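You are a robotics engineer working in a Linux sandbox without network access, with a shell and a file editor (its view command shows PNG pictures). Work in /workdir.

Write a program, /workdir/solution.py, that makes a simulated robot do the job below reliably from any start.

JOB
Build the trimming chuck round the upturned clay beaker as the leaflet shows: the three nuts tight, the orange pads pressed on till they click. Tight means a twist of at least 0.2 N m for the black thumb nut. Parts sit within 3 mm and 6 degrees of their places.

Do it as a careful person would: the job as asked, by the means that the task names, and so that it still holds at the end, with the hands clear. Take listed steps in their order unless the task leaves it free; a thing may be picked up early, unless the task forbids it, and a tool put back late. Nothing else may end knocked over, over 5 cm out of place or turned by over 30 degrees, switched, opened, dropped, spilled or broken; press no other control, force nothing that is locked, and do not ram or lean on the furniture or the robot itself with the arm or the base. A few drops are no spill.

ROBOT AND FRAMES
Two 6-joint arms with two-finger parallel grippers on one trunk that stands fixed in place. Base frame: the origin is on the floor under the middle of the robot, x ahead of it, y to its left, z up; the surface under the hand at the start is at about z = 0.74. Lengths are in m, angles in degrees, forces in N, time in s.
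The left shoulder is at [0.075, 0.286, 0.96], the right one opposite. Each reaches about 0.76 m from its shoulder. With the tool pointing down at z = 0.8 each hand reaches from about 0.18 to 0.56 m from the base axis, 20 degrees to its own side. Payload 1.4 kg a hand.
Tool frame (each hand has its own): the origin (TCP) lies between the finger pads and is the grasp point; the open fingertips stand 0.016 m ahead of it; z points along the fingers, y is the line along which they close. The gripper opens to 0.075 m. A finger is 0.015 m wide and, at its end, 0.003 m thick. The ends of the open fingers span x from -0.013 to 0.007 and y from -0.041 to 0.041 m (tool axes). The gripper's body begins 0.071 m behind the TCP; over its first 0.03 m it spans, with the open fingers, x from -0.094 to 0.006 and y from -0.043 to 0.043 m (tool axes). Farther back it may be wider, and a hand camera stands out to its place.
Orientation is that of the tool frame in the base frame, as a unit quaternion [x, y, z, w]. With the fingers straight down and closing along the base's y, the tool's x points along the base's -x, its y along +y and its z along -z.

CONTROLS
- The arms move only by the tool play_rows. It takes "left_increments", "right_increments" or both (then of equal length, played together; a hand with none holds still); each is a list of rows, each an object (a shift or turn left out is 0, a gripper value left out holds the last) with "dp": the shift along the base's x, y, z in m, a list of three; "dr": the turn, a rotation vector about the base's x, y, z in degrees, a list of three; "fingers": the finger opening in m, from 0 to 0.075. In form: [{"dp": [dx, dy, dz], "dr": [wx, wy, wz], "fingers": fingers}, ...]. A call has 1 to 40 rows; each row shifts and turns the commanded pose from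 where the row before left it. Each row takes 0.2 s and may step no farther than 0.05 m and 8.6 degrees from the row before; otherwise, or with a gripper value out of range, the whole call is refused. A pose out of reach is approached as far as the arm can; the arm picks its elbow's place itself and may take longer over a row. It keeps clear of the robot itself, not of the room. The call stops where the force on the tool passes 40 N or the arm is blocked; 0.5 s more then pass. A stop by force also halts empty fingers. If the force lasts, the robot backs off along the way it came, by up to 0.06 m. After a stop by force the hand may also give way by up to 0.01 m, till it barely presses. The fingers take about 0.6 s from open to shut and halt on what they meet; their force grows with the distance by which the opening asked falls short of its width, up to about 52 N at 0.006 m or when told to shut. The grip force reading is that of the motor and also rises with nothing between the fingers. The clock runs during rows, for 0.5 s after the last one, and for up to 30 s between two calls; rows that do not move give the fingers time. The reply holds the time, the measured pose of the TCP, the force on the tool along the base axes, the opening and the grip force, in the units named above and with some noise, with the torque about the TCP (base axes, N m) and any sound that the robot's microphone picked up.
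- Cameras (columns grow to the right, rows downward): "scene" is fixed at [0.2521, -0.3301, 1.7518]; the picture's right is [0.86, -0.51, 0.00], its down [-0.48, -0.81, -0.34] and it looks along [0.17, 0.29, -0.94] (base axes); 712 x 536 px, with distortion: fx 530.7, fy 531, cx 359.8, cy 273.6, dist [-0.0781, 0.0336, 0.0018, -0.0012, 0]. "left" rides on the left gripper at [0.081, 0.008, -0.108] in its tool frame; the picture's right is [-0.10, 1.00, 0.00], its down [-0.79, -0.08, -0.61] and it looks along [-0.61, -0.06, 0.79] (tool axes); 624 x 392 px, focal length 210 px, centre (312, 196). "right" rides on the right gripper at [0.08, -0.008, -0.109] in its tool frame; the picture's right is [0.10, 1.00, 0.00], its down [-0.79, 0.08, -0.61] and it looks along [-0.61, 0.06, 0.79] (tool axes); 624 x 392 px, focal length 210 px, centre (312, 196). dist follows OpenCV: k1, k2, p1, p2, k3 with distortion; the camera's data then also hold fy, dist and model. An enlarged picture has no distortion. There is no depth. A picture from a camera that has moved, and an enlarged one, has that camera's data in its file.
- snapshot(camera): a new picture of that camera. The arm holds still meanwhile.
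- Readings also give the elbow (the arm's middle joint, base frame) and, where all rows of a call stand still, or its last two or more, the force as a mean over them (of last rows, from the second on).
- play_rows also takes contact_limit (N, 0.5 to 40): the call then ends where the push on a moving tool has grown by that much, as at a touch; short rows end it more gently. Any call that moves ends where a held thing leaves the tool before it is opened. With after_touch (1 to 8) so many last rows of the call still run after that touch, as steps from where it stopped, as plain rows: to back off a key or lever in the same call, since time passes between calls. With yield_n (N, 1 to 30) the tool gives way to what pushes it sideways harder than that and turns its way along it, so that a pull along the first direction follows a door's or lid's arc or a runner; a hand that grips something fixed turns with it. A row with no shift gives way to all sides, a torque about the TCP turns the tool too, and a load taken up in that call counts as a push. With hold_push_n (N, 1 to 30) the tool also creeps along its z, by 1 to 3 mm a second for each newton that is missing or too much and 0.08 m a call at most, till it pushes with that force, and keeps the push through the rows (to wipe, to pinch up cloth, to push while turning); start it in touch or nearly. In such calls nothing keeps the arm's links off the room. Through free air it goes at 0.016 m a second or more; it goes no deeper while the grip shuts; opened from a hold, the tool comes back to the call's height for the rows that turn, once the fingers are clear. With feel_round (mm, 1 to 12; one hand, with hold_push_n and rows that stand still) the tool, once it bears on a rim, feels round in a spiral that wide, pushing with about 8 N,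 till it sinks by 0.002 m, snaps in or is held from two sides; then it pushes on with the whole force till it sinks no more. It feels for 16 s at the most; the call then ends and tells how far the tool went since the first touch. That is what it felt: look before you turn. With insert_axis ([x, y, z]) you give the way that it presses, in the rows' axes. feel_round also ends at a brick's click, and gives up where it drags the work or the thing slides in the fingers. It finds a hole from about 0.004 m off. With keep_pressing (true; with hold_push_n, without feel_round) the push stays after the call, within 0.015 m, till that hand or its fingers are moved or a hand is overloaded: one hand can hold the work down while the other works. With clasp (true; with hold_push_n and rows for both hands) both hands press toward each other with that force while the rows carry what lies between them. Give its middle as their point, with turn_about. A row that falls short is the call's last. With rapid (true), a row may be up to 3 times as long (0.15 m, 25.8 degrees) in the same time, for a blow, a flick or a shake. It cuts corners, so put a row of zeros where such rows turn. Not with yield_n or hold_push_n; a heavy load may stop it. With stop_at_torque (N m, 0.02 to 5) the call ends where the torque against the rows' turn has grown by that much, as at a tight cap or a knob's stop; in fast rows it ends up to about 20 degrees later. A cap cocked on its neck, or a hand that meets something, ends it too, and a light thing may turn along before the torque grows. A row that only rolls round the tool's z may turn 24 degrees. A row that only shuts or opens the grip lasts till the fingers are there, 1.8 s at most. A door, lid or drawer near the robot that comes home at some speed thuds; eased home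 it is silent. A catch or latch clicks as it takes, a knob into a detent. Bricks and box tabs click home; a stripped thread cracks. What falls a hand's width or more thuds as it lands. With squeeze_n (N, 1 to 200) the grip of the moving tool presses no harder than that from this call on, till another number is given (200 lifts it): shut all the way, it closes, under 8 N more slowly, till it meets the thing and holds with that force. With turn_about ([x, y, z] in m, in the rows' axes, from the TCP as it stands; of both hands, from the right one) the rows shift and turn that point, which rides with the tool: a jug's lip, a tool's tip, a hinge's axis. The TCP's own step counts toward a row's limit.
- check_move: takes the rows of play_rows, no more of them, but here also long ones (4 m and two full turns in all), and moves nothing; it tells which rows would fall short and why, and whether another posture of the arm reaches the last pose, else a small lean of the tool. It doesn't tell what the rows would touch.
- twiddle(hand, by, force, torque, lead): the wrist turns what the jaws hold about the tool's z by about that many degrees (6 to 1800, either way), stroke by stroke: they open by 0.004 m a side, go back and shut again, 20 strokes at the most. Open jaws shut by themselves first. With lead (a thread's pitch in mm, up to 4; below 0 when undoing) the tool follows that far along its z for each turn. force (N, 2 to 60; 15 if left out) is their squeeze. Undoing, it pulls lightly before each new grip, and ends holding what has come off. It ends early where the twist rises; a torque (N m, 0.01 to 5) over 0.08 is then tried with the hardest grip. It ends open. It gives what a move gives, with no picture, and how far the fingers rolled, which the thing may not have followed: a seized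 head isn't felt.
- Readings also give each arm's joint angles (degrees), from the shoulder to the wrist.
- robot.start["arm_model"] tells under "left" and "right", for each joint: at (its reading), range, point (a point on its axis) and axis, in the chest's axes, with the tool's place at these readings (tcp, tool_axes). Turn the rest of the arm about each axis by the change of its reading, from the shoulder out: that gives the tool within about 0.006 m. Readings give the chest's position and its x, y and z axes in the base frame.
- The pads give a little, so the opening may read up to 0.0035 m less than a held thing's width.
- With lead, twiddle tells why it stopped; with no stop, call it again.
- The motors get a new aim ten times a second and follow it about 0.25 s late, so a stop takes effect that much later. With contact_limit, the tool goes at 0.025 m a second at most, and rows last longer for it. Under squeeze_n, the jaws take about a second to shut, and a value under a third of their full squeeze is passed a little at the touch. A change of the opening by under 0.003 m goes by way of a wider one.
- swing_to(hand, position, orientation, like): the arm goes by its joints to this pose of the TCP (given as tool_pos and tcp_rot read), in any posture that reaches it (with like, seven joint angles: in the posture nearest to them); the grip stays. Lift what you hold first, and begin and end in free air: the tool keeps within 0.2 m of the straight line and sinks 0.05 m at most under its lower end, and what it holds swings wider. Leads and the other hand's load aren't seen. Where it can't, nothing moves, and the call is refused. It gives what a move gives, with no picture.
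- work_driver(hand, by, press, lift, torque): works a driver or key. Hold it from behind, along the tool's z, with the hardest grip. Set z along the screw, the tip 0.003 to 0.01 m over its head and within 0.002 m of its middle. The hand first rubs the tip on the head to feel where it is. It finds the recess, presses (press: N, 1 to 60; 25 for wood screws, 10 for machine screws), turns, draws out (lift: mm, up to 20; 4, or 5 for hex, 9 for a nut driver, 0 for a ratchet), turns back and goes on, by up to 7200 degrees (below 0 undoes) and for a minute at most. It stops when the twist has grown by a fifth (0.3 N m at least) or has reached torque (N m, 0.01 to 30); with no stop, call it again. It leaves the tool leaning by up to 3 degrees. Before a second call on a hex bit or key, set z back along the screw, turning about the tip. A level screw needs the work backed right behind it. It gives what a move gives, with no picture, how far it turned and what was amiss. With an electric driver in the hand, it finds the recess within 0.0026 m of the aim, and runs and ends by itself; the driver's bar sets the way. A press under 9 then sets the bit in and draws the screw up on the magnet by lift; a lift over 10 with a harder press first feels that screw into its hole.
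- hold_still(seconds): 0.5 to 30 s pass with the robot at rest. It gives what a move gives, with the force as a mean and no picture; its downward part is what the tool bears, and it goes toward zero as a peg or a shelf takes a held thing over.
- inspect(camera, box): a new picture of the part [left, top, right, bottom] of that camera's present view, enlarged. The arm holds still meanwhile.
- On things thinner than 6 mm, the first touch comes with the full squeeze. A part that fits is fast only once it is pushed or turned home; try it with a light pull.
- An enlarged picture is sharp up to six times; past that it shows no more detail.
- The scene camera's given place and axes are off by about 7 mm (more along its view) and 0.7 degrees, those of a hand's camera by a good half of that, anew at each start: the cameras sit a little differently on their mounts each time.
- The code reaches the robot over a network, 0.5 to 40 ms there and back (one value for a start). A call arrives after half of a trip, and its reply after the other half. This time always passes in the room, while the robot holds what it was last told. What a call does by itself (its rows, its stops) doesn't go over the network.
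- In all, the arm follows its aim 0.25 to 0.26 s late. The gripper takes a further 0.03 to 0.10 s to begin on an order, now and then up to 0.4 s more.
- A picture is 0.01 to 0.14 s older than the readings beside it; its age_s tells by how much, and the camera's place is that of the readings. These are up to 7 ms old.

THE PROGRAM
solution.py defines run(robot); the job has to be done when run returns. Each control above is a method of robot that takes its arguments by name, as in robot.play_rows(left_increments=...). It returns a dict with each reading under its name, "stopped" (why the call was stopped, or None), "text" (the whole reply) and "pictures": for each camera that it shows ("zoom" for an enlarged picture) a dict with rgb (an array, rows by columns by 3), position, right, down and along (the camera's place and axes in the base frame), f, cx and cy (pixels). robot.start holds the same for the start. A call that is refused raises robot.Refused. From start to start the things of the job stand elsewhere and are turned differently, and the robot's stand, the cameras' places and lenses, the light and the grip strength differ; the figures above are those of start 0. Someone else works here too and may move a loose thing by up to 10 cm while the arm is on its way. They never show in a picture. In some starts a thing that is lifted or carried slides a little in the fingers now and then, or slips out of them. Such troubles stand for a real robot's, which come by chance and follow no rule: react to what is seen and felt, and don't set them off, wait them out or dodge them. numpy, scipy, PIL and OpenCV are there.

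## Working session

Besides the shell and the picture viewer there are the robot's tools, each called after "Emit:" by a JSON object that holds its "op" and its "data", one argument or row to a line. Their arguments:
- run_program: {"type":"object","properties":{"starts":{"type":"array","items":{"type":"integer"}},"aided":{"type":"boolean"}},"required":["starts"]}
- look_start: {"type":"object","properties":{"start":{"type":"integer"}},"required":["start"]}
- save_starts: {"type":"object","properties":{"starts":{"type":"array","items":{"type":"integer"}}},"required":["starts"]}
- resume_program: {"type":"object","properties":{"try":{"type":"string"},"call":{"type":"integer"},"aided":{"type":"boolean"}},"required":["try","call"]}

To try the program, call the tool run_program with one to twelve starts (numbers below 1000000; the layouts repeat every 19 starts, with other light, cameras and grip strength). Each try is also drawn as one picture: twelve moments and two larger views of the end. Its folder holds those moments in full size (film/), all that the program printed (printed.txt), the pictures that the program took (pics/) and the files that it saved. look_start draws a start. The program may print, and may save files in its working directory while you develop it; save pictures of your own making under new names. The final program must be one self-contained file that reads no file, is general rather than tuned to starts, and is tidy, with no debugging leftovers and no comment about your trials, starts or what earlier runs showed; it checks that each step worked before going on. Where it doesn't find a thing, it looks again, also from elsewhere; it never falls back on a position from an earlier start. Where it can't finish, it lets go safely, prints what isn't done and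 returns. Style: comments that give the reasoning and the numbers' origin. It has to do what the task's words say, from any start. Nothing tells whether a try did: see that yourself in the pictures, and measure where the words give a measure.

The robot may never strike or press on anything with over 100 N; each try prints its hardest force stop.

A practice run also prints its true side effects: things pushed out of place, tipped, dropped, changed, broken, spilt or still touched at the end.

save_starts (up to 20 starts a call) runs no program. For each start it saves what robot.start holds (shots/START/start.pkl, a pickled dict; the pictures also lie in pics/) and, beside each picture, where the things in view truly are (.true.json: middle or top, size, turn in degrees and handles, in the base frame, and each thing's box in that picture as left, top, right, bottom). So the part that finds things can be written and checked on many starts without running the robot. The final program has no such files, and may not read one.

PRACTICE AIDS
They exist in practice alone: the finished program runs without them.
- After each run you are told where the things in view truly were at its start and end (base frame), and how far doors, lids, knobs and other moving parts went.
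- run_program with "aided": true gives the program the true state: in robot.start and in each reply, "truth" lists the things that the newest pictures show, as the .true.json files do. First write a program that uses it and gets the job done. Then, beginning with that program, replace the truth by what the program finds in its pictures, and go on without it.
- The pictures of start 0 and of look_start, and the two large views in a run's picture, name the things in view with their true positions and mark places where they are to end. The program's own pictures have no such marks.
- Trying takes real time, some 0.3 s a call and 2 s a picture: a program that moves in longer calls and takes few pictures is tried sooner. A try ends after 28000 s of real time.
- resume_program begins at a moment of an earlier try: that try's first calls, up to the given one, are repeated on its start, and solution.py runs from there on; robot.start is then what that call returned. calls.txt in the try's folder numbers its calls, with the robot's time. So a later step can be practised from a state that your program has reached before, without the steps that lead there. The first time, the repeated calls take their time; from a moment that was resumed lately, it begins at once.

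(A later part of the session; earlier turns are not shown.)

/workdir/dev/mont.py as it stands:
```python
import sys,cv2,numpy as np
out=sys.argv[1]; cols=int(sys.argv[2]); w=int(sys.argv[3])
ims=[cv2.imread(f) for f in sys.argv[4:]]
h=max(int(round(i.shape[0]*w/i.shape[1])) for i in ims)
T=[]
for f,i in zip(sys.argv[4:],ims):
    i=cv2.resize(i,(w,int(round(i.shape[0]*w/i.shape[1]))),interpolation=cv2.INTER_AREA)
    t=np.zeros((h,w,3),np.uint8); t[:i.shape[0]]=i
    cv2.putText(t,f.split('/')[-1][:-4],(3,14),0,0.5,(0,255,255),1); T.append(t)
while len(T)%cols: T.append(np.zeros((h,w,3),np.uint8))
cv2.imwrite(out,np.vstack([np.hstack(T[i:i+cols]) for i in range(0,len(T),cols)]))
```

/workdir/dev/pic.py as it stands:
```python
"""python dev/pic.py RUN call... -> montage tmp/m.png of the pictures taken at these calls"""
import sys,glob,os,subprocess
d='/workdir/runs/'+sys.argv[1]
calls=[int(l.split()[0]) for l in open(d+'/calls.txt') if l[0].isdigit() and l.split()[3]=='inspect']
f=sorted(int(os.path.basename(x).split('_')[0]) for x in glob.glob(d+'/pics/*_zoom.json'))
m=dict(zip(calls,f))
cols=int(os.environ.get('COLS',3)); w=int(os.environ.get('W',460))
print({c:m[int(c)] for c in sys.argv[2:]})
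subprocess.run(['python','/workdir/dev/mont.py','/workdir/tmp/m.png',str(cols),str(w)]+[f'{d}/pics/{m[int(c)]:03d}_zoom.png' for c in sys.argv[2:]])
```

```bash
cd /workdir && cat src/80_job.py
```

```text
# ---------------------------------------------------------------- the chuck

# The leaflet's steps 2 to 9, in its order. For each kind of part: what guides it, the middle of
# the mouth (stud's tip, hole, ...) on that guide, the heights over the plate's face of that mouth
# and of the part's underside when it is home, and how far from the plate's middle it then stands.
SOCKET_CIRCLE = STUD_CIRCLE - SLIDER_SPAN
STEPS = {
    "slider": ("plate", (STUD_CIRCLE, 0, STUD_HEIGHT), STUD_HEIGHT, 0.0, SOCKET_CIRCLE),
    "nut": ("plate", (STUD_CIRCLE, 0, STUD_HEIGHT), STUD_HEIGHT, SLIDER_BAR, STUD_CIRCLE),
    "pin": ("plate", (0, 0, 0), 0.0, -PIN_HOLE, 0.0),
    "cone": ("pin", (0, 0, 46 * MM), 46 * MM - PIN_HOLE, 0.0, 0.0),
    "beaker": ("plate", (0, 0, 0), 46 * MM - PIN_HOLE, 0.0, 0.0),
    "rod": ("slider", (0, 0, SOCKET_MOUTH), SOCKET_MOUTH, SOCKET_FLOOR, SOCKET_CIRCLE),
    "pad": ("rod", (0, 0, 72 * MM), SOCKET_FLOOR + 72 * MM, SOCKET_FLOOR + ROD_COLLAR, SOCKET_CIRCLE),
    "spinner": ("beaker", (0, 0, 105 * MM), 105 * MM, 105 * MM, 0.0),
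}
PLAY = doubt(0.7, 1)        # how much a fitted part can shift and rock in its seat
THREAD_PITCH = 1 * MM
TIGHT = 0.45                # N m; twice what is asked leaves room for error in the reading
TRIES = 6                   # at any one step, before giving up


class Seat:
    """One place in the chuck and the part that sits there."""

    def __init__(self, kind, slot, plate, below):
        self.kind, self.slot, self.plate, self.below = kind, slot, plate, below
        self.thing, self.done, self.clicked = None, False, False
        self.point, mouth, self.level, radius = STEPS[kind][1:]
        self.depth = mouth - self.level
        self.ghost = Thing(kind, plate.pose @ SLOTS[slot] @ frame((radius, 0, self.level)))
        # A nut only drops as far as the start of its thread, some 7 mm short of home.
        self.home = 9 * MM if kind == "nut" else 2.3 * MM

    def __str__(self):
        return self.kind + (f" {self.slot + 1}" if KIT[self.kind] > 1 else "")

    @property
    def guide(self):
        return self.below.thing if self.below else self.plate

    @property
    def mouth(self):
        """The frame of the mouth, upright, where the guide was last seen."""
        pose = self.guide.pose if self.below else self.plate.pose @ SLOTS[self.slot]
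        x, y, _ = carry(pose, self.point)
        if self.kind == "spinner":  # midway, it is true both to the beaker and to the plate
            x, y = (np.array([x, y]) + self.plate.place[:2]) / 2
        return upright(x, y, PLATE_FACE + self.level + self.depth, heading(pose))

    @property
    def goal(self):
        return self.mouth @ frame((-SLIDER_SPAN if self.kind == "slider" else 0, 0, -self.depth))

    def offset(self, pose):
        """How far a part at that pose is to the side of the mouth's axis, and above home."""
        hole = pose @ frame((SLIDER_SPAN if self.kind == "slider" else 0, 0, 0))
        return apart(hole, self.mouth), pose[2, 3] - self.goal[2, 3]

    def on_rails(self, height):
        return self.kind == "slider" and height < 2 * RAIL_HEIGHT

    def holds(self, pose, doubtful=0.0):
        """Whether a part at that pose, give or take what is doubtful of it, is home.

        The limits leave some margin on the 3 mm and 6 degrees that are allowed. A pad that has
        clicked can only be where its rod is, and would take the rod along if it were lifted.
        """
        aside, above = np.array(self.offset(pose)) - max(doubtful, 6 * MM * self.clicked)
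        true = tilt(pose) < (10 if doubtful or self.clicked else 4.5) * DEG
        return true and aside < (1.6 if self.kind == "spinner" else 2.8) * MM and above < self.home


class RackHole(Seat):
    """A hole in the rack, as the seat for a rod that has to be put back."""

    kind, guide, depth, home, clicked = "rod", None, RACK_DEPTH, 8 * MM, False

    def __init__(self, rack, hole):
        self.guide, self.hole = rack, hole

    def __str__(self):
        return "rod for the rack"

    @property
    def mouth(self):
        return upright(*(self.guide.pose @ self.hole)[:2, 3], TABLE + self.hole[2, 3] + RACK_DEPTH)


class Job(Hands):
    """Builds the chuck seat by seat, and takes stock afresh whenever something goes wrong."""

    def __init__(self, robot):
        super().__init__(robot)
        self.seats = []
        # A fit that breaks down numerically is a mishap like any other.
        self.mishaps = Trouble, robot.Refused, ValueError, cv2.error

    def lay_out(self):
        """Find the plate, and from it every seat of the chuck."""
        self.anchor()
        for kind, (guide, *_) in STEPS.items():
            below = [seat for seat in self.seats if seat.kind == guide] or [None]
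            for slot in range(KIT[kind]):
                self.seats.append(Seat(kind, slot, self.plate, below[slot % len(below)]))
        self.ghosts = [seat.ghost for seat in self.seats]

    def look_ahead(self):
        """Fetch now, while the plate is still low, what the growing chuck would put out of reach."""
        order = list(STEPS)
        for kind in order:
            later = [ghost for ghost in self.ghosts if order.index(ghost.kind) <= order.index(kind)]
            gone = [thing for earlier in order[:order.index(kind)] for thing in self.loose(earlier)]
            for thing in self.loose(kind):
                on_table = thing.place[2] < TABLE + 2 * MM and not thing.fallen
                if on_table and not self.takeable(thing, *gone, extra=later):
                    self.free_up(thing, later)

    def next_seat(self):
        """The open seat of the earliest step; the farthest first, lest near parts bar the way."""
        waiting = [seat for seat in self.seats if not seat.done]
        return max((seat for seat in waiting if seat.kind == waiting[0].kind), default=None,
                   key=lambda seat: min(arm.bearing(seat.mouth[:3, 3])[1] for arm in self.arms))

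    def fill(self, seat):
        """Put a part into a seat, unless one is there already."""
        things = self.loose(seat.kind)
        if not things:
            raise Trouble(f"no loose {seat.kind} is to be seen")
        thing = next((thing for thing in things if seat.holds(thing.pose)), None)
        if thing is None:
            # What has fallen goes first, before it can roll on or get in the way.
            strays = [thing for thing in things if thing.fallen or thing.place[2] > TABLE + 10 * MM]
            move = self.fetch(strays or things, seat.goal, seat.depth + 15 * MM)
            thing = move.thing
            self.insert(move.arm, seat, move.placed)
        elif seat.kind == "pad" and not seat.clicked:
            move = self.plan(thing, seat.goal, 15 * MM)
            self.grasp(move)
            self.click(move.arm, seat, move.taken)
            self.let_go(move.arm)
        seat.thing, thing.fitted, thing.spread = thing, True, PLAY

    def insert(self, arm, seat, azimuth):
        """Put the held part into its seat, let go, and see that it sits there."""
        thing, guide, arm.heard_click = arm.held, seat.guide, False
        self.travel(arm, self.holding(arm, seat.goal, azimuth, seat.depth + 15 * MM))
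        centre = seat.mouth[:3, 3]
        lowest = self.holding(arm, seat.goal, azimuth)
        self.make_room(arm, [lowest])
        cameras = arm, self.take_post(arm, centre, lowest)

        def see():
            if guide.spread is not None:
                guide.spread = PLAY
            wanted = [thing] if guide.fitted else [thing, guide]
            if not self.look(wanted, centre, max(thing.shape.reach, 25 * MM), *cameras):
                self.check_hold(arm, cameras[1])
            print("   at", np.round(np.array(seat.offset(thing.pose)) / MM, 1), round(tilt(thing.pose) / DEG, 1), "lag", np.round(arm.lag[:3] / MM, 1))  # DEV
            return seat.offset(thing.pose)

        for count, stir in enumerate(np.linspace(2.5, 5, 8) * MM):
            if count % 3 == 0:      # take bearings, and again if the part keeps catching
                rim = seat.depth
                if count:
                    arm.glide(self.holding(arm, seat.goal, azimuth, rim + 15 * MM))
                self.look([self.plate if guide.fitted else guide], centre, 0.1, *cameras, thorough=True)
                self.check_hold(arm, cameras[1])
            for _ in range(3):
                arm.glide(self.holding(arm, seat.goal, azimuth, rim + 3 * MM))
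                if see()[0] < 1.0 * MM:
                    break
            self.work_in(arm, seat, azimuth, stir)
            arm.grip_spread = arm.grip_spread + doubt(1, 1)     # a push may shift it in the grip
            aside, above = see()
            if above < seat.home or (seat.kind == "pad" and arm.heard_click):
                break
            rim = RAIL_HEIGHT if seat.on_rails(above) else seat.depth
        else:
            raise Trouble(f"the {seat} will not go in")
        # No snug fit centres the beaker and the spinner, so that is done by eye.
        for enough in np.array([0.7, 0.8, 1.0, 1.2, 1.4]) * MM if seat.kind in ("beaker", "spinner") else ():
            if aside > enough:
                arm.glide(self.holding(arm, seat.goal, azimuth, 2.5 * MM))
                self.lower(arm, seat.goal, azimuth, -0.5 * MM)
                aside, _ = see()
        if seat.kind == "pad":
            self.click(arm, seat, azimuth)
        self.let_go(arm)
        self.find_again(thing, 10 * MM, *cameras)
        print("   final", seat, np.round(np.array(seat.offset(thing.pose)) / MM, 1), round(tilt(thing.pose) / DEG, 1))  # DEV
        if not seat.holds(thing.pose):
            raise Trouble(f"the {seat} does not sit right")

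    def set_down(self, arm, pose, azimuth):
        """A rod only stands in the rack, where it has to be worked in like any other seat."""
        thing = arm.held
        if thing.kind != "rod" or azimuth is None:
            return super().set_down(arm, pose, azimuth)
        rack = self.loose("rack")[0]
        seat = RackHole(rack, min(RACK_HOLES, key=lambda hole: apart(rack.pose @ hole, pose)))
        self.insert(arm, seat, azimuth)
        thing.pose, thing.spread = seat.goal, STANDING

    def work_in(self, arm, seat, azimuth, stir):
        """Lower the part; where it catches on a rim, stir it under a light push and go on."""
        goal, caught = seat.goal, np.inf
        for _ in range(4):
            height = self.lower(arm, goal, azimuth, (-3.5 if seat.depth else -0.5) * MM, leg=3 * MM)
            print("   lowered", round(height / MM, 1), np.round(arm.lag[:3] / MM, 1))  # DEV
            if height < seat.home or height > caught - 1.5 * MM or not seat.depth:
                return
            caught, poses = height, []
            for share in np.r_[np.linspace(0.25, 1, 26), 0]:    # two and a half widening rounds
                way = share * stir * np.array([np.cos(21 * share), np.sin(21 * share), 0])
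                if seat.on_rails(height):   # its stud holds one end, so it is swung about that
                    pivot = frame((SLIDER_SPAN, 0, 0))
                    poses.append(goal @ pivot @ upright(0, 0, 0, 1.6 * way[0] / SLIDER_SPAN) @ inverse(pivot))
                else:
                    poses.append(shifted(goal, way))
            arm.reach_for([self.holding(arm, pose, azimuth, height - 3 * MM) for pose in poses])

    def click(self, arm, seat, azimuth):
        """Press a pad on until it has been heard to click; 14 mm of lag is about 20 N."""
        for give in np.array([5, 8, 11, 14]) * MM:
            self.lower(arm, seat.goal, azimuth, -20 * MM, leg=3 * MM, give=give)
            print("   press", np.round(arm.lag[:3] / MM, 1), arm.force, arm.heard_click)  # DEV
            seat.clicked = arm.heard_click
            if seat.clicked:
                return
        raise Trouble(f"the {seat} did not click")

    # ------------------------------------------------------------ nuts

    def strokes(self, nut):
        """The arm, pitch and run of azimuths (falling: clockwise) that turn a nut the most."""
        sunk = [nut.place[0], nut.place[1], PLATE_FACE + SLIDER_BAR]
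        relief, best = self.relief(nut), (0, None)
        tables = [self.costs("nut", place, relief, spare=RELEASE, slack=4 * MM)
                  for place in (nut.place, sunk)]
        for arm, table in zip(self.arms, np.maximum(*tables)):
            ahead = round(arm.bearing(nut.place)[0] / TURN_STEP)
            turns = np.arange(ahead + 17, ahead - 18, -1)   # wider strokes would miss the axis
            for pitch, costs in zip(PITCHES, table):
                costs = costs[turns % len(AZIMUTHS)]
                runs, count = ndimage.label(np.isfinite(costs))
                for run in (runs == i + 1 for i in range(count)):
                    failures = sum(move.arm is arm and move.pitch == pitch for move in self.failed)
                    worth = (run.sum() - 1) / (4 + costs[run].mean()) / (1 + failures)
                    if worth > best[0]:
                        best = worth, (arm, pitch, turns[run] * TURN_STEP)
        if best[1] is None:
            raise Trouble("no hand can turn the nut")
        return best[1]

    def tighten(self, seat):
        """Run a nut down its stud, turning the leaning hand about the stud's axis, and seat it."""
        nut = seat.thing
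        arm, pitch, azimuths = self.strokes(nut)
        print("strokes", arm.side, round(pitch / DEG), np.round(azimuths[[0, -1]] / DEG))  # DEV
        self.last_move = Move(0, nut, arm, pitch, azimuths[0], azimuths[-1], PLAIN, seat.goal)
        span = azimuths[0] - azimuths[-1]
        azimuths = np.linspace(azimuths[0], azimuths[-1], int(span / (8 * DEG)) + 2)
        frictions = []      # the torque read at the end of free strokes is the joints' own

        def grip(azimuth, height):
            return grip_pose("nut", raised(seat.goal, height), azimuth, pitch)

        def stroke(height):
            """Turn once through the azimuths; whether the nut came tight."""
            friction, twists = np.clip(np.median(frictions or [0]), 0, 0.3), []
            azimuth = azimuths[0]
            while azimuth > azimuths[-1]:
                if twists and twists[-1] > 0.15:    # it bears: go on in small steps
                    azimuth -= 5 * DEG
                    arm.reach_for([grip(azimuth, height)] * 2)
                elif arm.reach_for([grip(a, height - THREAD_PITCH * (azimuths[0] - a) / (2 * np.pi))
                                    for a in azimuths[azimuths < azimuth]], stop_at_torque=0.3):
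                    frictions.append(arm.torque[2])
                    return False
                else:
                    azimuth += min(wrap(azimuth_of(arm.pose) - azimuth), 0) - 5 * DEG
                    arm.reach_for([grip(azimuth, height)] * 2)
                twists.append(arm.torque[2] - friction)
                print("      twist", round(azimuth / DEG), round(twists[-1], 2), np.round(arm.lag[5] / DEG, 1))  # DEV
                if twists[-1] >= TIGHT:
                    break
            arm.play([arm.reading] * 2)
            # A weak grip slides round the nut before the full twist is reached.
            return twists[-1] >= TIGHT or sum(twist > 0.3 for twist in twists) >= 5

        self.straddle(arm, nut, azimuths[-1], pitch, spare=RELEASE)
        self.make_room(arm, [grip(azimuth, 0) for azimuth in azimuths])
        for count in range(int(12 * 2 * np.pi / span)):     # six or seven turns are due
            back = [azimuth for azimuth in azimuths[::-1] if wrap(azimuth - azimuth_of(arm.pose)) > 0]
            arm.follow([grip(azimuth, seat.offset(nut.pose)[1]) for azimuth in [*back, azimuths[0]]])
            nut.spread = doubt((0.4, 0.4, 1), 0.7)
            if count % 3 == 0:
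                self.find_again(nut, 15 * MM, arm)
            arm.set_fingers(0.0)
            if abs(arm.opening - GRIPS["nut"][0] * MM) > 4.5 * MM:
                raise Trouble("the fingers missed the nut")
            # A push of 3 N starts the thread; after that the hand only follows its lead.
            height = seat.offset(nut.pose)[1]
            tight = stroke(height - 1.5 * MM * (height > 4.5 * MM))
            print("   stroke", count, round(height / MM, 1), tight, arm.torque, np.round(arm.lag / [MM, MM, MM, DEG, DEG, DEG], 1))  # DEV
            arm.set_fingers(open_for("nut", RELEASE))
            if tight:
                break
            nut.pose = raised(nut.pose, -THREAD_PITCH * span / (2 * np.pi))
        else:
            raise Trouble(f"{seat} does not come tight")
        self.rise_from(arm, nut)
        self.find_again(nut, 15 * MM, arm)
        print("   tight at", np.round(np.array(seat.offset(nut.pose)) / MM, 1))  # DEV
        if seat.offset(nut.pose)[1] > 2.5 * MM:
            raise Trouble(f"{seat} binds before it is down")

    # ------------------------------------------------------------ the whole

    def still_holds(self, arm):
        """Feel whether the part is still between the fingers; if not, note where it fell."""
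        thing = arm.held
        if thing:
            arm.set_fingers(0.0)
            if arm.opening < (GRIPS[thing.kind][0] - 5) * MM:
                self.things.remove(thing)
                self.dropped.append(thing)
                thing.pose, arm.held = arm.pose @ arm.grip, None
        return arm.held is not None

    def free_hands(self):
        """After a mishap: put down what is still held, open the fingers and lift them clear."""
        for arm in self.arms:
            if not self.still_holds(arm):
                arm.set_fingers(min(arm.opening + 2 * RELEASE, WIDE_OPEN), squeeze_n=200)
            clear = pulled_in(arm, [raised(arm.pose, 35 * MM)], 4 * MM)[0]     # past the deepest seat
            if clear[2, 3] < 1.0:
                arm.reach_for(between(arm.pose, clear, 6 * MM))
            if arm.held:
                with contextlib.suppress(Trouble):
                    self.put_aside(arm)
            if self.still_holds(arm):   # there is no better place for it than straight down
                pose = arm.pose @ arm.grip
                with contextlib.suppress(Trouble):
                    self.lower(arm, pose, None, TABLE - pose[2, 3] - 5 * MM)
                self.dropped.append(arm.held)
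                self.let_go(arm)

    def inspect(self):
        """With the hands clear, see that every part that shows is still in its place.

        From up here the cameras are good to some 3 mm only, so this is no measure of the fit
        (that was taken from close by) but tells if anything has been knocked since.
        """
        self.face_both(20 * DEG)
        for seat in self.seats:
            thing = seat.thing
            thing.spread = PLAY
            pictures = [self.eyes.shoot(arm, thing.middle, thing.shape.reach + 30 * MM)
                        for arm in (*self.arms, None)]
            share = self.eyes.study(pictures, [thing])[thing]
            print("   inspect", seat, share, np.round(np.array(seat.offset(thing.pose)) / MM, 1), round(tilt(thing.pose) / DEG, 1))  # DEV
            if share is not None and (share < GONE or not seat.holds(thing.pose, 3 * MM)):
                if seat.kind == "spinner":  # nothing rests on it, so it can be put on again
                    seat.thing, seat.done, thing.fitted = None, False, False
                raise Trouble(f"the {seat} has not stayed in its place")

    def build(self):
        """Work through the leaflet; after any mishap, free the hands and take stock afresh."""
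        failures = collections.Counter()
        while True:
            step, self.last_move = "taking stock", None
            try:
                if failures:
                    self.free_hands()
                if not self.seats:
                    self.lay_out()
                self.survey()
                step = "clearing the way"
                if failures[step] < 3:      # it is only a precaution
                    self.look_ahead()
                while seat := self.next_seat():
                    step = str(seat)
                    self.check_table()
                    if seat.thing is None:
                        self.fill(seat)
                    if seat.kind == "nut":
                        self.tighten(seat)
                    seat.done, self.last_move = True, None
                    self.failed.clear()
                step = "the last look"
                return self.inspect()
            except self.mishaps as trouble:
                print(f"!! {step}: {trouble}")  # DEV
                if not isinstance(trouble, Trouble): traceback.print_exc(file=sys.stdout)  # DEV
                failures[step] += 1
                if failures[step] == TRIES:
                    raise Trouble(f"{step}: {trouble}") from trouble
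                if self.last_move:
                    self.failed.append(self.last_move)


def run(robot):
    job = Job(robot)
    try:
        job.build()
    except job.mishaps as trouble:
        with contextlib.suppress(*job.mishaps):
            job.free_hands()
            job.face_both(None)
        undone = [str(seat) for seat in job.seats if not seat.done] or ["the check of the whole chuck"]
        print(f"Gave up at {trouble}. Not done: {', '.join(undone) if job.seats else 'everything'}.")
    else:
        print("The chuck is built: the nuts are tight and the pads have clicked.")
```

```bash
cd /workdir && COLS=4 W=380 python dev/pic.py 053_start310 1392 1393 1399 1404 1415 1416 1426 1427 1431 1432 1440 1446 1450 1451 1455 1456 1464 1465 1466 1467
```

```text
{'1392': 1458, '1393': 1459, '1399': 1465, '1404': 1470, '1415': 1481, '1416': 1482, '1426': 1492, '1427': 1493, '1431': 1497, '1432': 1498, '1440': 1507, '1446': 1513, '1450': 1517, '1451': 1518, '1455': 1522, '1456': 1523, '1464': 1531, '1465': 1532, '1466': 1533, '1467': 1534}
```

View /workdir/tmp/m.png

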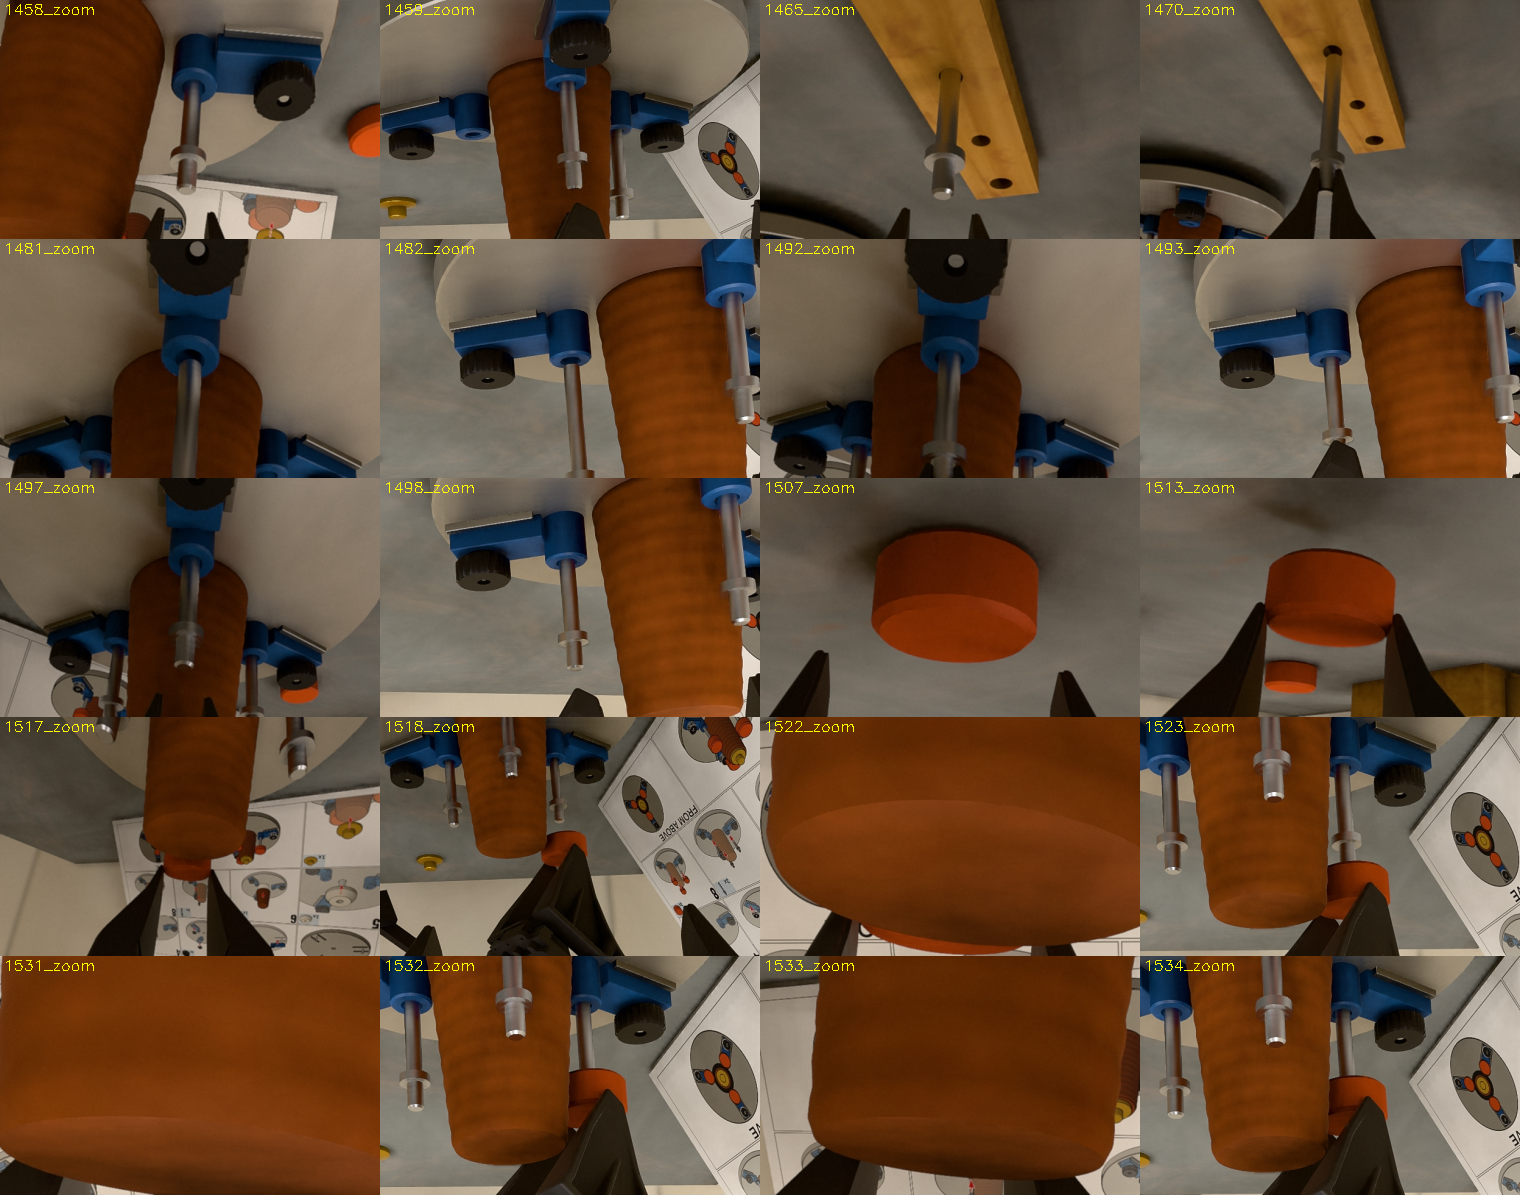

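```bash
cd /workdir && cat src/70_moves.py
```

```text
# ---------------------------------------------------------------- handling

REGRIP = 1.5    # what setting a part down on the way counts as, against awkwardness
SHALLOW = 0.15  # and what each millimetre of a shallower grip does

RAKE_GAP = 6 * MM   # room between a rake and the part as it comes down

# One carry: the azimuths at which the part is taken and placed, and the pose it goes to.
Move = collections.namedtuple("Move", "cost thing arm pitch taken placed depth goal")


def slipped(grip):
    """How a held part may sit once it has swung between the pads, spun about its axis or slid along it."""
    for size in (-2, -1, 1, 2):
        yield frame(PAD_MIDDLE, rot([0, 12 * size * DEG, 0])) @ frame(-PAD_MIDDLE) @ grip
        yield grip @ upright(0, 0, 0, 12 * size * DEG)
        yield grip @ upright(0, 0, 6 * size * MM, 0)


class Hands:
    """Both arms and the cameras at work on the things of one table."""

    def __init__(self, robot):
        self.robot = robot
        self.arms = [Arm(robot, "left"), Arm(robot, "right")]
        self.things = []
        self.eyes = Eyes(robot, self.arms, self.things)
        self.ground = np.full(Relief.CELLS, TABLE + TALLEST, np.float32)
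        self.plate = self.bench = None
        self.ghosts = []    # parts as they will stand in the finished chuck
        self.dropped = []   # parts as they were when they slipped out
        self.last_move = None
        self.failed = []    # the moves that went wrong in the present step

    def other(self, arm):
        return self.arms[1 - self.arms.index(arm)]

    def loose(self, kind):
        return [thing for thing in self.things if thing.kind == kind and not thing.fitted]

    def relief(self, *without, extra=()):
        absent = [*without, *(arm.held for arm in self.arms)]
        return Relief(self.ground, [*extra, *(thing for thing in self.things if thing not in absent)])

    def look(self, wanted, centre, radius, *arms, thorough=False):
        """Fit things to close-ups by these arms' cameras (None: the scene's).

        Tells whether the first thing was found and none of the others is plainly missing.
        """
        pictures = [self.eyes.shoot(arm, centre, radius) for arm in arms]
        shares = self.eyes.study(pictures, wanted, thorough=thorough)
        return shares[wanted[0]] is not None and all(s is None or s >= FOUND for s in shares.values())

    def find_again(self, thing, margin, *arms):
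        """Look at a part where it is believed to be; failing that, once more with every camera."""
        if not any(self.look([thing], thing.middle, thing.shape.reach + margin, *cameras)
                   for cameras in (arms, (*self.arms, None))):
            raise self.astray(thing, "is not where it should be")

    def astray(self, thing, how):
        """The trouble of a part that is not to be had; what looked like it is trusted less from now on."""
        self.eyes.mirages.append(Thing(thing.kind, thing.pose))
        return Trouble(f"the {thing.kind} {how}")

    # ------------------------------------------------------------ getting about

    def aloft(self, arm, bearing, pitch=10 * DEG):
        """A pose high and near the arm's base."""
        place = arm.linkage.base + [0.26 * np.cos(bearing), 0.26 * np.sin(bearing), 1.0]
        return frame(place, tool_axes(bearing, pitch))

    def out_of_view(self, arm):
        """A pose aloft well to the arm's own side, unless that is where the scene camera is."""
        places = np.insert(Relief.places()[Relief.before_robot()][::97], 2, TABLE, 1)
        poses = [self.aloft(arm, arm.outward * bearing * DEG) for bearing in (85, 45, 0)]
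        return min(poses, key=lambda pose: round(5 * np.mean(self.eyes.view_past(arm, pose, places) < 0)))

    def make_room(self, arm, way):
        """Send the other arm aside if it stands in this one's way."""
        other = self.other(arm)
        if berth(arm, way, other).min() < min(0.035, berth(arm, [arm.pose], other)[0] - MM):
            self.travel(other, self.aloft(other, other.outward * 40 * DEG))

    def travel(self, arm, goal, opening=None):
        """Go to a pose by a clear way."""
        relief = self.relief()
        width = arm.opening if opening is None else max(opening, arm.opening)
        way = route(arm, arm.pose, goal, relief, width)
        if way is None:
            middle = self.aloft(arm, arm.bearing(arm.pose[:3, 3])[0])
            legs = [route(arm, *ends, relief, width) for ends in ((arm.pose, middle), (middle, goal))]
            if None in legs:
                raise Trouble(f"the {arm.side} arm finds no clear way")
            way = legs[0] + legs[1]
        self.make_room(arm, way)
        arm.follow(way, opening)

    def take_post(self, worker, centre, lowest, under=0.02):
        """Bring the idle hand's camera to where it sees the work across the worker's own view.

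        Returns the idle arm, or None (the scene camera) if it has no place with that much room under it.
        """
        arm = self.other(worker)
        own_view = unit((centre - self.eyes.camera(worker)[:3, 3]) * [1, 1, 0])
        poses = [arm.pose]
        for way, rise, distance, aside in itertools.product(
                np.arange(0, 360, 12) * DEG, np.array([22, 35, 50]) * DEG, (0.23, 0.3, 0.4, 0.5),
                np.array([-30, 0, 30]) * DEG):
            eye = centre + distance * rot(UP * way) @ [-np.cos(rise), 0, np.sin(rise)]
            # 22 degrees off the tool's axis the view passes well beyond the fingertips.
            axes = tool_axes(way + aside, 68 * DEG - rise)
            poses.append(frame(eye - axes @ arm.mount[:3, 3], axes))
        relief, poses = self.relief(), np.array(poses)
        for allowed in (lambda: arm.linkage.room(poses) > 25 * MM,
                        lambda: berth(arm, poses, worker, [lowest]) > 0.05,
                        lambda: relief.clearance(outline(arm, poses, WIDE_OPEN) - under * UP) > 0.02):
            poses = poses[allowed()]
            if not len(poses):
                return None
        cameras = poses @ arm.mount
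        sight = centre - cameras[:, :3, 3]
        moves = norm(poses[:, :3, 3] - arm.pose[:3, 3])
        costs = (1.5 * (unit(sight * [1, 1, 0]) @ own_view) ** 2 + norm(sight) / 0.3
                 + 0.4 * (moves > MM) + 0.3 * moves + 6 * (1 - (unit(sight) * cameras[:, :3, 2]).sum(1)))
        blockers = [(worker.solids(), worker.pose, 3 * MM)]
        blockers += [(t.shape.solids, t.pose, -0.3 * MM) for t in self.things
                     if t is not worker.held and norm(t.place - centre) < 0.25]
        points = centre + corners((-0.012, 0, 0.012), (-0.012, 0, 0.012), (0, 0.006))

        def cost_with_view(i):
            own = [(arm.solids(WIDE_OPEN)[:9], poses[i], 3 * MM)]
            return costs[i] + 4 * hidden(points, cameras[i, :3, 3], blockers + own).mean()

        for i in sorted(np.argsort(costs)[:60], key=cost_with_view)[:6]:
            if moves[i] < MM:
                return arm
            way = route(arm, arm.pose, poses[i], relief, WIDE_OPEN)
            if way and berth(arm, way, worker).min() > min(0.02, berth(arm, [arm.pose], worker)[0] - MM):
                arm.follow(way, WIDE_OPEN)
                return arm
        return None

    # ------------------------------------------------------------ taking stock

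    def face(self, arm, aside):
        """Hold a hand aloft, looking that far to its own side of the plate (None: out of the way)."""
        if aside is None:
            return self.travel(arm, self.out_of_view(arm), WIDE_OPEN)
        ahead = np.clip(arm.bearing(self.plate.place)[0], -1, 1) if self.plate else 0.0
        self.travel(arm, self.aloft(arm, ahead + arm.outward * aside, 30 * DEG), WIDE_OPEN)

    def face_both(self, aside):
        for arm in self.arms:
            self.face(arm, aside)

    def anchor(self):
        """Find the plate; as first seen it fixes the frame that cameras and arms are fitted into."""
        for aside, least in ((None, 0.55), (0.0, 0.55), (40 * DEG, FOUND), (None, FOUND)):
            self.face_both(aside)
            Overview(self.eyes).find("plate", least, [])
            if self.things:
                # Where it seems too high or askew, that is the camera's error.
                plate = self.plate = self.things[0]
                level = upright(*plate.place[:2], PLATE_FACE, heading(plate.pose))
                self.eyes.scene = level @ inverse(plate.pose) @ self.eyes.scene
                plate.pose, plate.fitted = level, True
                for spread in (STANDING, None):
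                    plate.spread = spread
                    self.look([plate], plate.place, 0.13, None)
                return
        raise Trouble("the plate is nowhere to be seen")

    def missing(self):
        """The kinds of which not all are accounted for."""
        return [kind for kind in KIT if sum(thing.kind == kind for thing in self.things) < KIT[kind]]

    def survey(self):
        """Find every loose part afresh, and how high other things may stand.

        The scene camera looks with the arms aside and with them ahead, as each hides some of
        the table. The hands' cameras add views from the side. Doubtful fits are taken last.
        """
        def overview(arm=None):
            view = Overview(self.eyes, arm)
            if disturbed:   # what has been moved, or has rolled, is still near the rest
                view.reachable &= self.on_table(view.places, 0.2)
            elif arm is None:
                self.eyes.laid_out.append(view.picture.tone)
            return view

        def map_clutter(view):
            hulls.append(view.clutter())
            self.ground = np.maximum(np.min(hulls, 0), Relief.bare(self.arms))

        def take_in(arm, least):
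            view = overview(arm)
            for kind in self.missing():
                view.find(kind, least, hints[kind])
            map_clutter(view)

        self.face_both(None)
        hulls, disturbed = [], self.bench is not None
        hints = {kind: [thing.pose for thing in self.loose(kind) if not thing.fallen] for kind in KIT}
        for thing, ghost in itertools.product(self.dropped, self.ghosts):
            if ghost.kind == thing.kind and apart(ghost.pose, thing.pose) < 0.03:
                hints[thing.kind].append(ghost.pose)    # it may have dropped into its seat
        self.things[:] = [thing for thing in self.things if thing.fitted]
        take_in(None, SURE)
        self.face_both(0.0)
        take_in(None, SURE)
        registered = [arm for arm in self.arms if self.register(arm)]
        for arm in registered:
            take_in(arm, SURE)
            self.face(arm, 40 * DEG)
            take_in(arm, SURE)
            for bearing in (75 * DEG, 10 * DEG):    # the table close round a shoulder lies below those views
                if self.missing() or any(arm.bearing(thing.place)[1] < 0.25 for thing in self.things):
                    self.travel(arm, self.aloft(arm, arm.outward * bearing, pitch=0.0))
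                    take_in(arm, SURE)
        for least in (0.55, FOUND):
            for aside in (None, 0.0):
                if disturbed and self.missing():
                    self.face_both(aside)
                    view = overview()
                    self.hunt(view, least + 0.1)
                    map_clutter(view)
            for aside, arm in itertools.product((20 * DEG, -20 * DEG, None), self.arms):
                if self.missing():
                    self.face(arm, aside)
                    take_in(arm if arm in registered and aside else None, least)
        if not disturbed:   # between the parts as they were laid out there is surely table
            self.bench = ConvexHull([thing.place[:2] for thing in self.things], qhull_options="QJ")

    def plausible(self, thing):
        """Whether a part can be where it seems to be: not deep under the plate, nor inside a thing."""
        def depth(a, b):
            points = carry(inverse(b.pose) @ a.pose, part_skin(a.kind, 3 * MM))
            return -min(solid.distance(points).min() for solid in b.shape.solids)

        # The solids lack their holes, so pins and rods may seem to pierce other parts.
        slender = "pin", "rod"
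        depths = [depth(thing, other) for other in self.things if other.kind not in slender]
        depths += [depth(other, thing) for other in self.things if thing.kind in slender]
        way = thing.middle - self.plate.place
        return max(depths) < 3.5 * MM and (way[2] > 0 or norm(way[:2]) > PLATE_RADIUS - 20 * MM)

    def hunt(self, view, least):
        """Seek what is missing, however it may lie, wherever the scene camera shows something new.

        From above alone, lying and leaning look much alike, so a hand's camera has the last word.
        """
        def promise(lead):
            kind, share, _, poses = lead
            thing = Thing(kind, poses[0])
            near = any(old.kind == kind and apart(old.pose, thing.pose) < 0.12 for old in self.dropped)
            return share * self.eyes.trust(thing) + 0.2 * near + 0.2 * self.plausible(thing)

        def quality(thing, learn=False):
            weight = self.eyes.trust(thing) * (1 if thing.spread is STANDING else 0.88)
            self.things.append(thing)
            share = self.eyes.study(pictures, [thing], learn)[thing] or 0
            self.things.pop()
            return share * weight

        leads = [(kind, *lead) for kind in self.missing() if kind in GRIPS for lead in view.leads(kind)]
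        for kind, share, picture, poses in sorted(leads, key=promise, reverse=True)[:5]:
            centre = carry(poses[0], SHAPES[kind].middle)
            taken = any(norm(thing.middle - centre) < 12 * MM for thing in self.things)
            if share < GONE or taken or kind not in self.missing():
                continue
            # While parts are missing the map is incomplete, so the hand stays well above the table.
            near, far = sorted(self.arms, key=lambda arm: arm.bearing(centre)[1])
            arm = (self.take_post(far, centre, far.pose, under=0.06)
                   or self.take_post(near, centre, near.pose, under=0.06))
            pictures = [picture, self.eyes.shoot(arm, centre, SHAPES[kind].reach + 25 * MM)]
            thing = max((Thing(kind, pose, spread) for pose in poses for spread in (STANDING, TUMBLED)),
                        key=quality)
            loose = thing.spread is TUMBLED  # DEV
            if quality(thing, learn=True) > least and self.plausible(thing):
                self.things.append(thing)
                view.strike(thing)
            print("  hunted", kind, thing in self.things, "loose" * loose, np.round(thing.middle, 3), round(tilt(thing.pose) / DEG), round(np.arctan2(thing.pose[1, 2], thing.pose[0, 2]) / DEG), round(self.eyes.last[1][thing] or 0, 2))  # DEV

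    def check_table(self):
        """Notice if a loose part has been moved, before an arm can run into it."""
        for thing in self.things:
< truncated lines 289-403 >
...s = zip(*grips)
        over = max(thing.overlap(pose @ held[0]) + 6 * MM, 25 * MM)
        here = self.tool_costs(kind, pose @ held, relief, 6 * MM, rise=over)
        here += self.dislike(np.array(pitches), np.array(azimuths))
        spins = np.array([upright(0, 0, 0, azimuth) for azimuth in AZIMUTHS[::2]])
        targets = [] if kind in SLANTS else [(goal, 0)]
        targets += [(frame(place), SLANTS.get(kind, 0)) for place in self.stands(thing, relief)[:4]]
        targets += [(frame(place), lying) for place in self.spare_spots(thing, relief, 4)]
        moves, onward = [Move(np.inf, thing, *[None] * 6)], np.full_like(here, np.inf)
        for target, slant in targets:
            poses = target @ spins @ resting(kind, rot(hinge * (slant * DEG - tilt(pose))) @ pose[:3, :3])
            tools = poses @ held[:, None]
            if target is goal:
                there = self.tool_costs(kind, tools, relief, RELEASE, rise=rise)
                there[:, [depth != PLAIN for depth in depths]] = np.inf
            else:
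                there = self.tool_costs(kind, tools, relief, rise=35 * MM, slack=2 * MM) + REGRIP
            if slant == lying:
                there += (there + onward[..., None]).min((0, 1))
            else:
                onward = np.minimum(onward, there.min(2))
            total = here[..., None] + there
            arm, grip, spin = np.unravel_index(total.argmin(), total.shape)
            moves.append(Move(total.min(), thing, self.arms[arm], pitches[grip], azimuths[grip],
                              None if slant else azimuth_of(tools[grip, spin]), depths[grip],
                              goal if target is goal else poses[spin]))
        return min(moves, key=by_score)

    def straddle(self, arm, thing, azimuth, pitch, depth=PLAIN, spare=7 * MM):
        """Bring the open fingers down on both sides of a part, looking at each stage."""
        def grip(height=0.0):
            return raised(hold(thing.kind, thing.pose, azimuth, pitch, depth), height)

        hold = fallen_grip if thing.fallen else grip_pose
        clear = thing.overlap(grip())
        self.travel(arm, pulled_in(arm, [grip(clear + 25 * MM)])[0], open_for(thing.kind, spare))
        self.make_room(arm, [grip()])
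        self.find_again(thing, 25 * MM, arm)
        arm.glide(grip(clear + 4 * MM))
        self.find_again(thing, 5 * MM, arm)
        arm.glide(grip())
        self.find_again(thing, 5 * MM, arm)
        if norm(gap(grip(), arm.pose)[:3]) > 1.2 * MM:
            arm.glide(grip())

    def grasp(self, move):
        arm, thing = move.arm, move.thing
        print("plan", thing.kind, round(move.cost, 2), arm.side, round(move.pitch / DEG), round(wrap(move.taken) / DEG), move.placed and round(wrap(move.placed) / DEG), "lying" * int(thing.fallen), move.depth, thing.place, move.goal[:3, 3])  # DEV
        width, tips, squeeze = GRIPS[thing.kind]
        self.last_move = move
        self.straddle(arm, thing, move.taken, move.pitch, move.depth)
        arm.set_fingers(0.0, squeeze_n=squeeze)
        if abs(arm.opening - width * MM) > 4.5 * MM:
            raise self.astray(thing, "was not between the fingers")
        arm.heard_click = thing.watched = False
        arm.held, arm.grip, arm.grip_spread = thing, inverse(arm.pose) @ thing.pose, FRESH_GRIP
        arm.grip[1, 3] -= carry(arm.grip, UP * (tips + move.depth[0] + 4) * MM)[1]     # the jaws centre it

    def pick(self, move):
        arm, thing = move.arm, move.thing
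        self.grasp(move)
        # What has rolled under the rim of the plate has to be drawn out before it is lifted.
        points = carry(thing.pose, thing.shape.points) - self.plate.place
        inmost = points[norm(points[:, :2]).argmin()]
        under = PLATE_RADIUS + 3 * MM - norm(inmost[:2])
        if thing.fallen and under > 0 and inmost[2] < -15 * MM:
            arm.glide(shifted(arm.pose, unit(inmost * [1, 1, 0]) * under + 2 * MM * UP))
        arm.glide(pulled_in(arm, [raised(arm.pose, 25 * MM)], 4 * MM)[0])
        self.check_hold(arm)

    def check_hold(self, arm, *watchers):
        """See how the part sits in the fingers now, as it may have slid or swung."""
        def share(grip, learn=False):
            arm.grip, arm.grip_spread = grip, FRESH_GRIP
            return self.eyes.study(pictures, [thing], learn)[thing]

        thing, grip = arm.held, arm.grip
        if arm.opening < (GRIPS[thing.kind][0] - 5) * MM:
            raise Trouble(f"the {thing.kind} has slipped out")
        middle = carry(arm.pose @ grip, thing.shape.middle)
        pictures = [self.eyes.shoot(camera, middle, thing.shape.reach + 12 * MM)
                    for camera in (arm, *watchers)]
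        seen = share(grip, learn=True)
        if seen is None:    # it is hidden from the cameras, so the fingers' word has to do
            thing.pose = arm.pose @ grip
        elif seen < SURE:
            slip = max(slipped(grip), key=lambda slip: share(slip) or 0)
            print("!! slip", thing.kind, round(seen, 2), share(slip))  # DEV
            if (share(slip) or 0) > max(SURE, seen + 0.15):
                share(slip, learn=True)     # the plan no longer fits, but it can now be put down well
                raise Trouble(f"the {thing.kind} has shifted in the fingers")
            if share(grip, learn=True) < FOUND:
                raise self.astray(thing, "is not to be seen in the fingers")

    def holding(self, arm, pose, azimuth, height=0.0):
        """The tool pose that puts the held part over pose; a round one may face any way."""
        if arm.held.kind != "slider" and azimuth is not None:
            pose = pose @ upright(0, 0, 0, azimuth - azimuth_of(pose @ inverse(arm.grip)))
        return raised(pose @ inverse(arm.grip), height)

    def lower(self, arm, pose, azimuth, end, leg=6 * MM, give=3 * MM):
        """Bring the held part down to a height over pose, or until it bears.

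        The arm is a spring of some 2 N/mm, so how far it stays behind its command tells the
        push better than the force reading does. The joints' friction alone can hold it back by
        3 mm, but then it keeps moving. Returns the height that the part got to.
        """
        def reached():
            return (arm.pose @ arm.grip)[2, 3] - pose[2, 3]

        height = reached() - max(arm.lag[2], 0)
        while height > end + 1e-6:
            heights, before = np.linspace(height, max(height - leg, end), 4)[1:], reached()
            height = heights[-1]
            if not arm.reach_for([self.holding(arm, pose, azimuth, h) for h in heights]):
                raise Trouble(f"the {arm.side} arm was stopped with the {arm.held.kind}")
            if arm.lag[2] > give + 3 * MM * (before - reached() > 0.4 * leg):
                break
        return reached()

    def let_go(self, arm):
        """Take the push off, open the fingers a little and draw them up clear of the part."""
        thing = arm.held
        arm.play([nudged(arm.reading, np.r_[0, 0, -MM, 0, 0, 0])] * 2)
        thing.pose, thing.spread = arm.pose @ arm.grip, doubt(2, 2)
        arm.held = None
        under_collar = thing.kind == "rod" and carry(inverse(arm.grip), PAD_MIDDLE)[2] < ROD_COLLAR
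        arm.set_fingers(open_for(thing.kind, RELEASE + 3.5 * MM * under_collar), squeeze_n=200)
        self.rise_from(arm, thing)

    def rise_from(self, arm, thing):
        arm.glide(pulled_in(arm, [raised(arm.pose, thing.overlap(arm.pose) + 12 * MM)], 3 * MM)[0])

    def set_down(self, arm, pose, azimuth):
        """Put the held part on the table."""
        thing = arm.held
        self.travel(arm, self.holding(arm, pose, azimuth, 30 * MM))
        self.check_hold(arm)
        arm.glide(self.holding(arm, pose, azimuth, 6 * MM))
        self.lower(arm, pose, azimuth, -12 * MM, leg=3 * MM, give=2.5 * MM)
        self.let_go(arm)
        pose = nudged(pose, gap(thing.pose, pose) * [1, 1, 0, 0, 0, 1])
        if tilt(pose) < 45 * DEG:   # from a slant it has dropped onto its foot
            pose = upright(*pose[:2, 3], TABLE, heading(pose))
        thing.pose, thing.spread = pose, STANDING
        self.find_again(thing, 10 * MM, arm)

    def fetch(self, things, goal, rise, onward=()):
        """Get one of the parts in hand, held so that it can go to the goal; the last move."""
        for _ in range(5):
            move = min((self.plan(thing, goal, rise, onward) for thing in things), key=by_score)
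            things = [move.thing]
            if np.isfinite(move.cost):
                self.pick(move)
                if move.goal is goal:
                    return move
                self.set_down(move.arm, move.goal, move.placed)
            elif self.takeable(move.thing):
                break
            else:
                self.free_up(move.thing)
        raise self.astray(things[0], "cannot be brought to its place")

    def put_aside(self, arm):
        """Stand the held part wherever that is easiest."""
        thing, relief = arm.held, self.relief()
        options = [upright(*place, azimuth) for place in self.stands(thing, relief) for azimuth in AZIMUTHS]
        tools = np.array(options).reshape(-1, 4, 4) @ inverse(arm.grip)
        costs = awkwardness(arm, tools, relief, [open_for(thing.kind)], slack=3 * MM)
        if not np.isfinite(costs).any():
            raise Trouble(f"there is no place to put the {thing.kind}")
        self.set_down(arm, options[costs.argmin()], azimuth_of(tools[costs.argmin()]))

    # ------------------------------------------------------------ parts that no hand can take

    def takeable(self, thing, *without, extra=()):
        relief = self.relief(thing, *without, extra=extra)
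        if thing.fallen:
            tools = thing.pose @ fallen_grips(thing.kind, thing.pose)[1]
            return np.isfinite(self.tool_costs(thing.kind, tools, relief, 6 * MM)).any()
        return np.isfinite(self.costs(thing.kind, thing.place, relief, slack=MM)).any()

    def carry_off(self, thing):
        """Carry a part to a spare spot that the finished chuck leaves open; whether that can be done."""
        here = self.costs(thing.kind, thing.place, self.relief(thing))
        later, moves = self.relief(thing, extra=self.ghosts), []
        for place in self.spare_spots(thing, later) if np.isfinite(here.min()) else ():
            way = Carry(thing.kind, here, self.costs(thing.kind, place, later, slack=3 * MM))
            turn = way.costs.argmin()
            pose = upright(*place, heading(thing.pose) + AZIMUTHS[turn])
            moves.append(Move(way.costs[turn], thing, *way.choice(turn, self.arms), PLAIN, pose))
        move = min(moves, key=by_score, default=None)
        if move is None or not np.isfinite(move.cost):
            return False
        self.pick(move)
        self.set_down(move.arm, move.goal, move.placed)
        return True

    def free_up(self, thing, later=()):
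        """See to it that a part can be taken, even once the later things stand in the chuck."""
        for _ in range(4):
            if self.takeable(thing, extra=later):
                return
            if not thing.fallen and (self.carry_off(thing) or self.rake(thing, later)):
                continue
            near = [other for other in self.things if 0 < apart(other.pose, thing.pose) < 0.2
                    and not (other.fitted or other.fallen or other.kind in ("rack", "rod"))]
            if not any(self.takeable(thing, other) and self.carry_off(other) for other in near):
                break
        raise self.astray(thing, "is where no hand can take it")

    def rake_ways(self, thing, later):
        """Clear ways to push a part, as (awkwardness of taking it afterwards, angle, shifts)."""
        relief, ahead = self.relief(thing), self.relief(thing, extra=later)
        body = carry(thing.pose, part_skin(thing.kind, 5 * MM)) + MM * UP
        for angle, length in itertools.product(AZIMUTHS[::2], (0.03, 0.055, 0.08)):
            shifts = np.outer(np.linspace(-RAKE_GAP, length, 8), rot(UP * angle)[:, 0])
            end = thing.place + shifts[-1]
            if self.on_table(end) and relief.clearance(body + shifts[1:, None]).min() > 7 * MM:
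                # Where one push is not enough, it should at least bring the part nearer.
                then = min(self.costs(thing.kind, end, ahead, slack=4 * MM).min(),
                           100 * min(arm.bearing(end)[1] for arm in self.arms))
                yield then + 40 * length, angle, shifts

    def rake(self, thing, later):
        """Draw a part toward where it can be taken; whether there is a way to.

        A slider held on its side is a hook that reaches 5 cm beyond the fingers, and the hand
        is then rolled so that its camera no longer keeps it from leaning.
        """
        rakes = [other for other in self.loose("slider") if other is not thing and self.takeable(other)]
        relief, body, best = self.relief(thing), part_skin("slider", 5 * MM), (np.inf,)
        for then, angle, shifts in sorted(self.rake_ways(thing, later), key=by_score) if rakes else ():
            for slope in np.arange(15, 166, 15) * DEG if then + 6 < best[0] else ():
                pose = rake_pose(thing, angle, slope)
                if relief.clearance(carry(pose, body) + shifts[:, None]).min() > 5 * MM:
                    hold = self.costs_at("slider", shifted(pose, shifts[0]), relief, [shifts[-1] - shifts[0]],
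                                         rise=40 * MM, slack=4 * MM)
                    cost = then + hold[:, PITCHES < 46 * DEG].min()     # as it can be taken off the table
                    if cost < best[0]:
                        best = cost, angle, slope, shifts
        if best[0] == np.inf:
            return False
        cost, angle, slope, shifts = best
        print("push", thing.kind, thing.place, round(cost, 1), round(angle / DEG), round(slope / DEG), shifts[-1] / MM)  # DEV
        start = shifted(rake_pose(thing, angle, slope), shifts[0])
        arm = self.fetch(rakes, start, 40 * MM, [shifts[-1] - shifts[0]]).arm

        def beside(shift, height=0.0):
            pose = self.holding(arm, shifted(rake_pose(thing, angle, slope), shift), None, height)
            return pulled_in(arm, [pose], 2 * MM)[0]

        self.travel(arm, beside(shifts[0], 40 * MM))
        self.check_hold(arm)
        for height in (15 * MM, 0.0):
            self.find_again(thing, 40 * MM, arm)
            arm.glide(beside(shifts[0], height))
        self.find_again(thing, 40 * MM, arm)
        arm.glide(beside(shifts[-1]), 4 * MM)
        print("   pushed", np.round(arm.lag[:3] / MM, 1), arm.force)  # DEV
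        for height in (0.0, 40 * MM):
            arm.glide(beside(shifts[-1] + shifts[0], height))
        thing.pose, thing.spread = shifted(thing.pose, shifts[-1]), doubt((8, 8, 0.2), (0.1, 0.1, 15))
        thing.watched = False
        self.find_again(thing, 35 * MM, arm)
        self.put_aside(arm)
        return True
```

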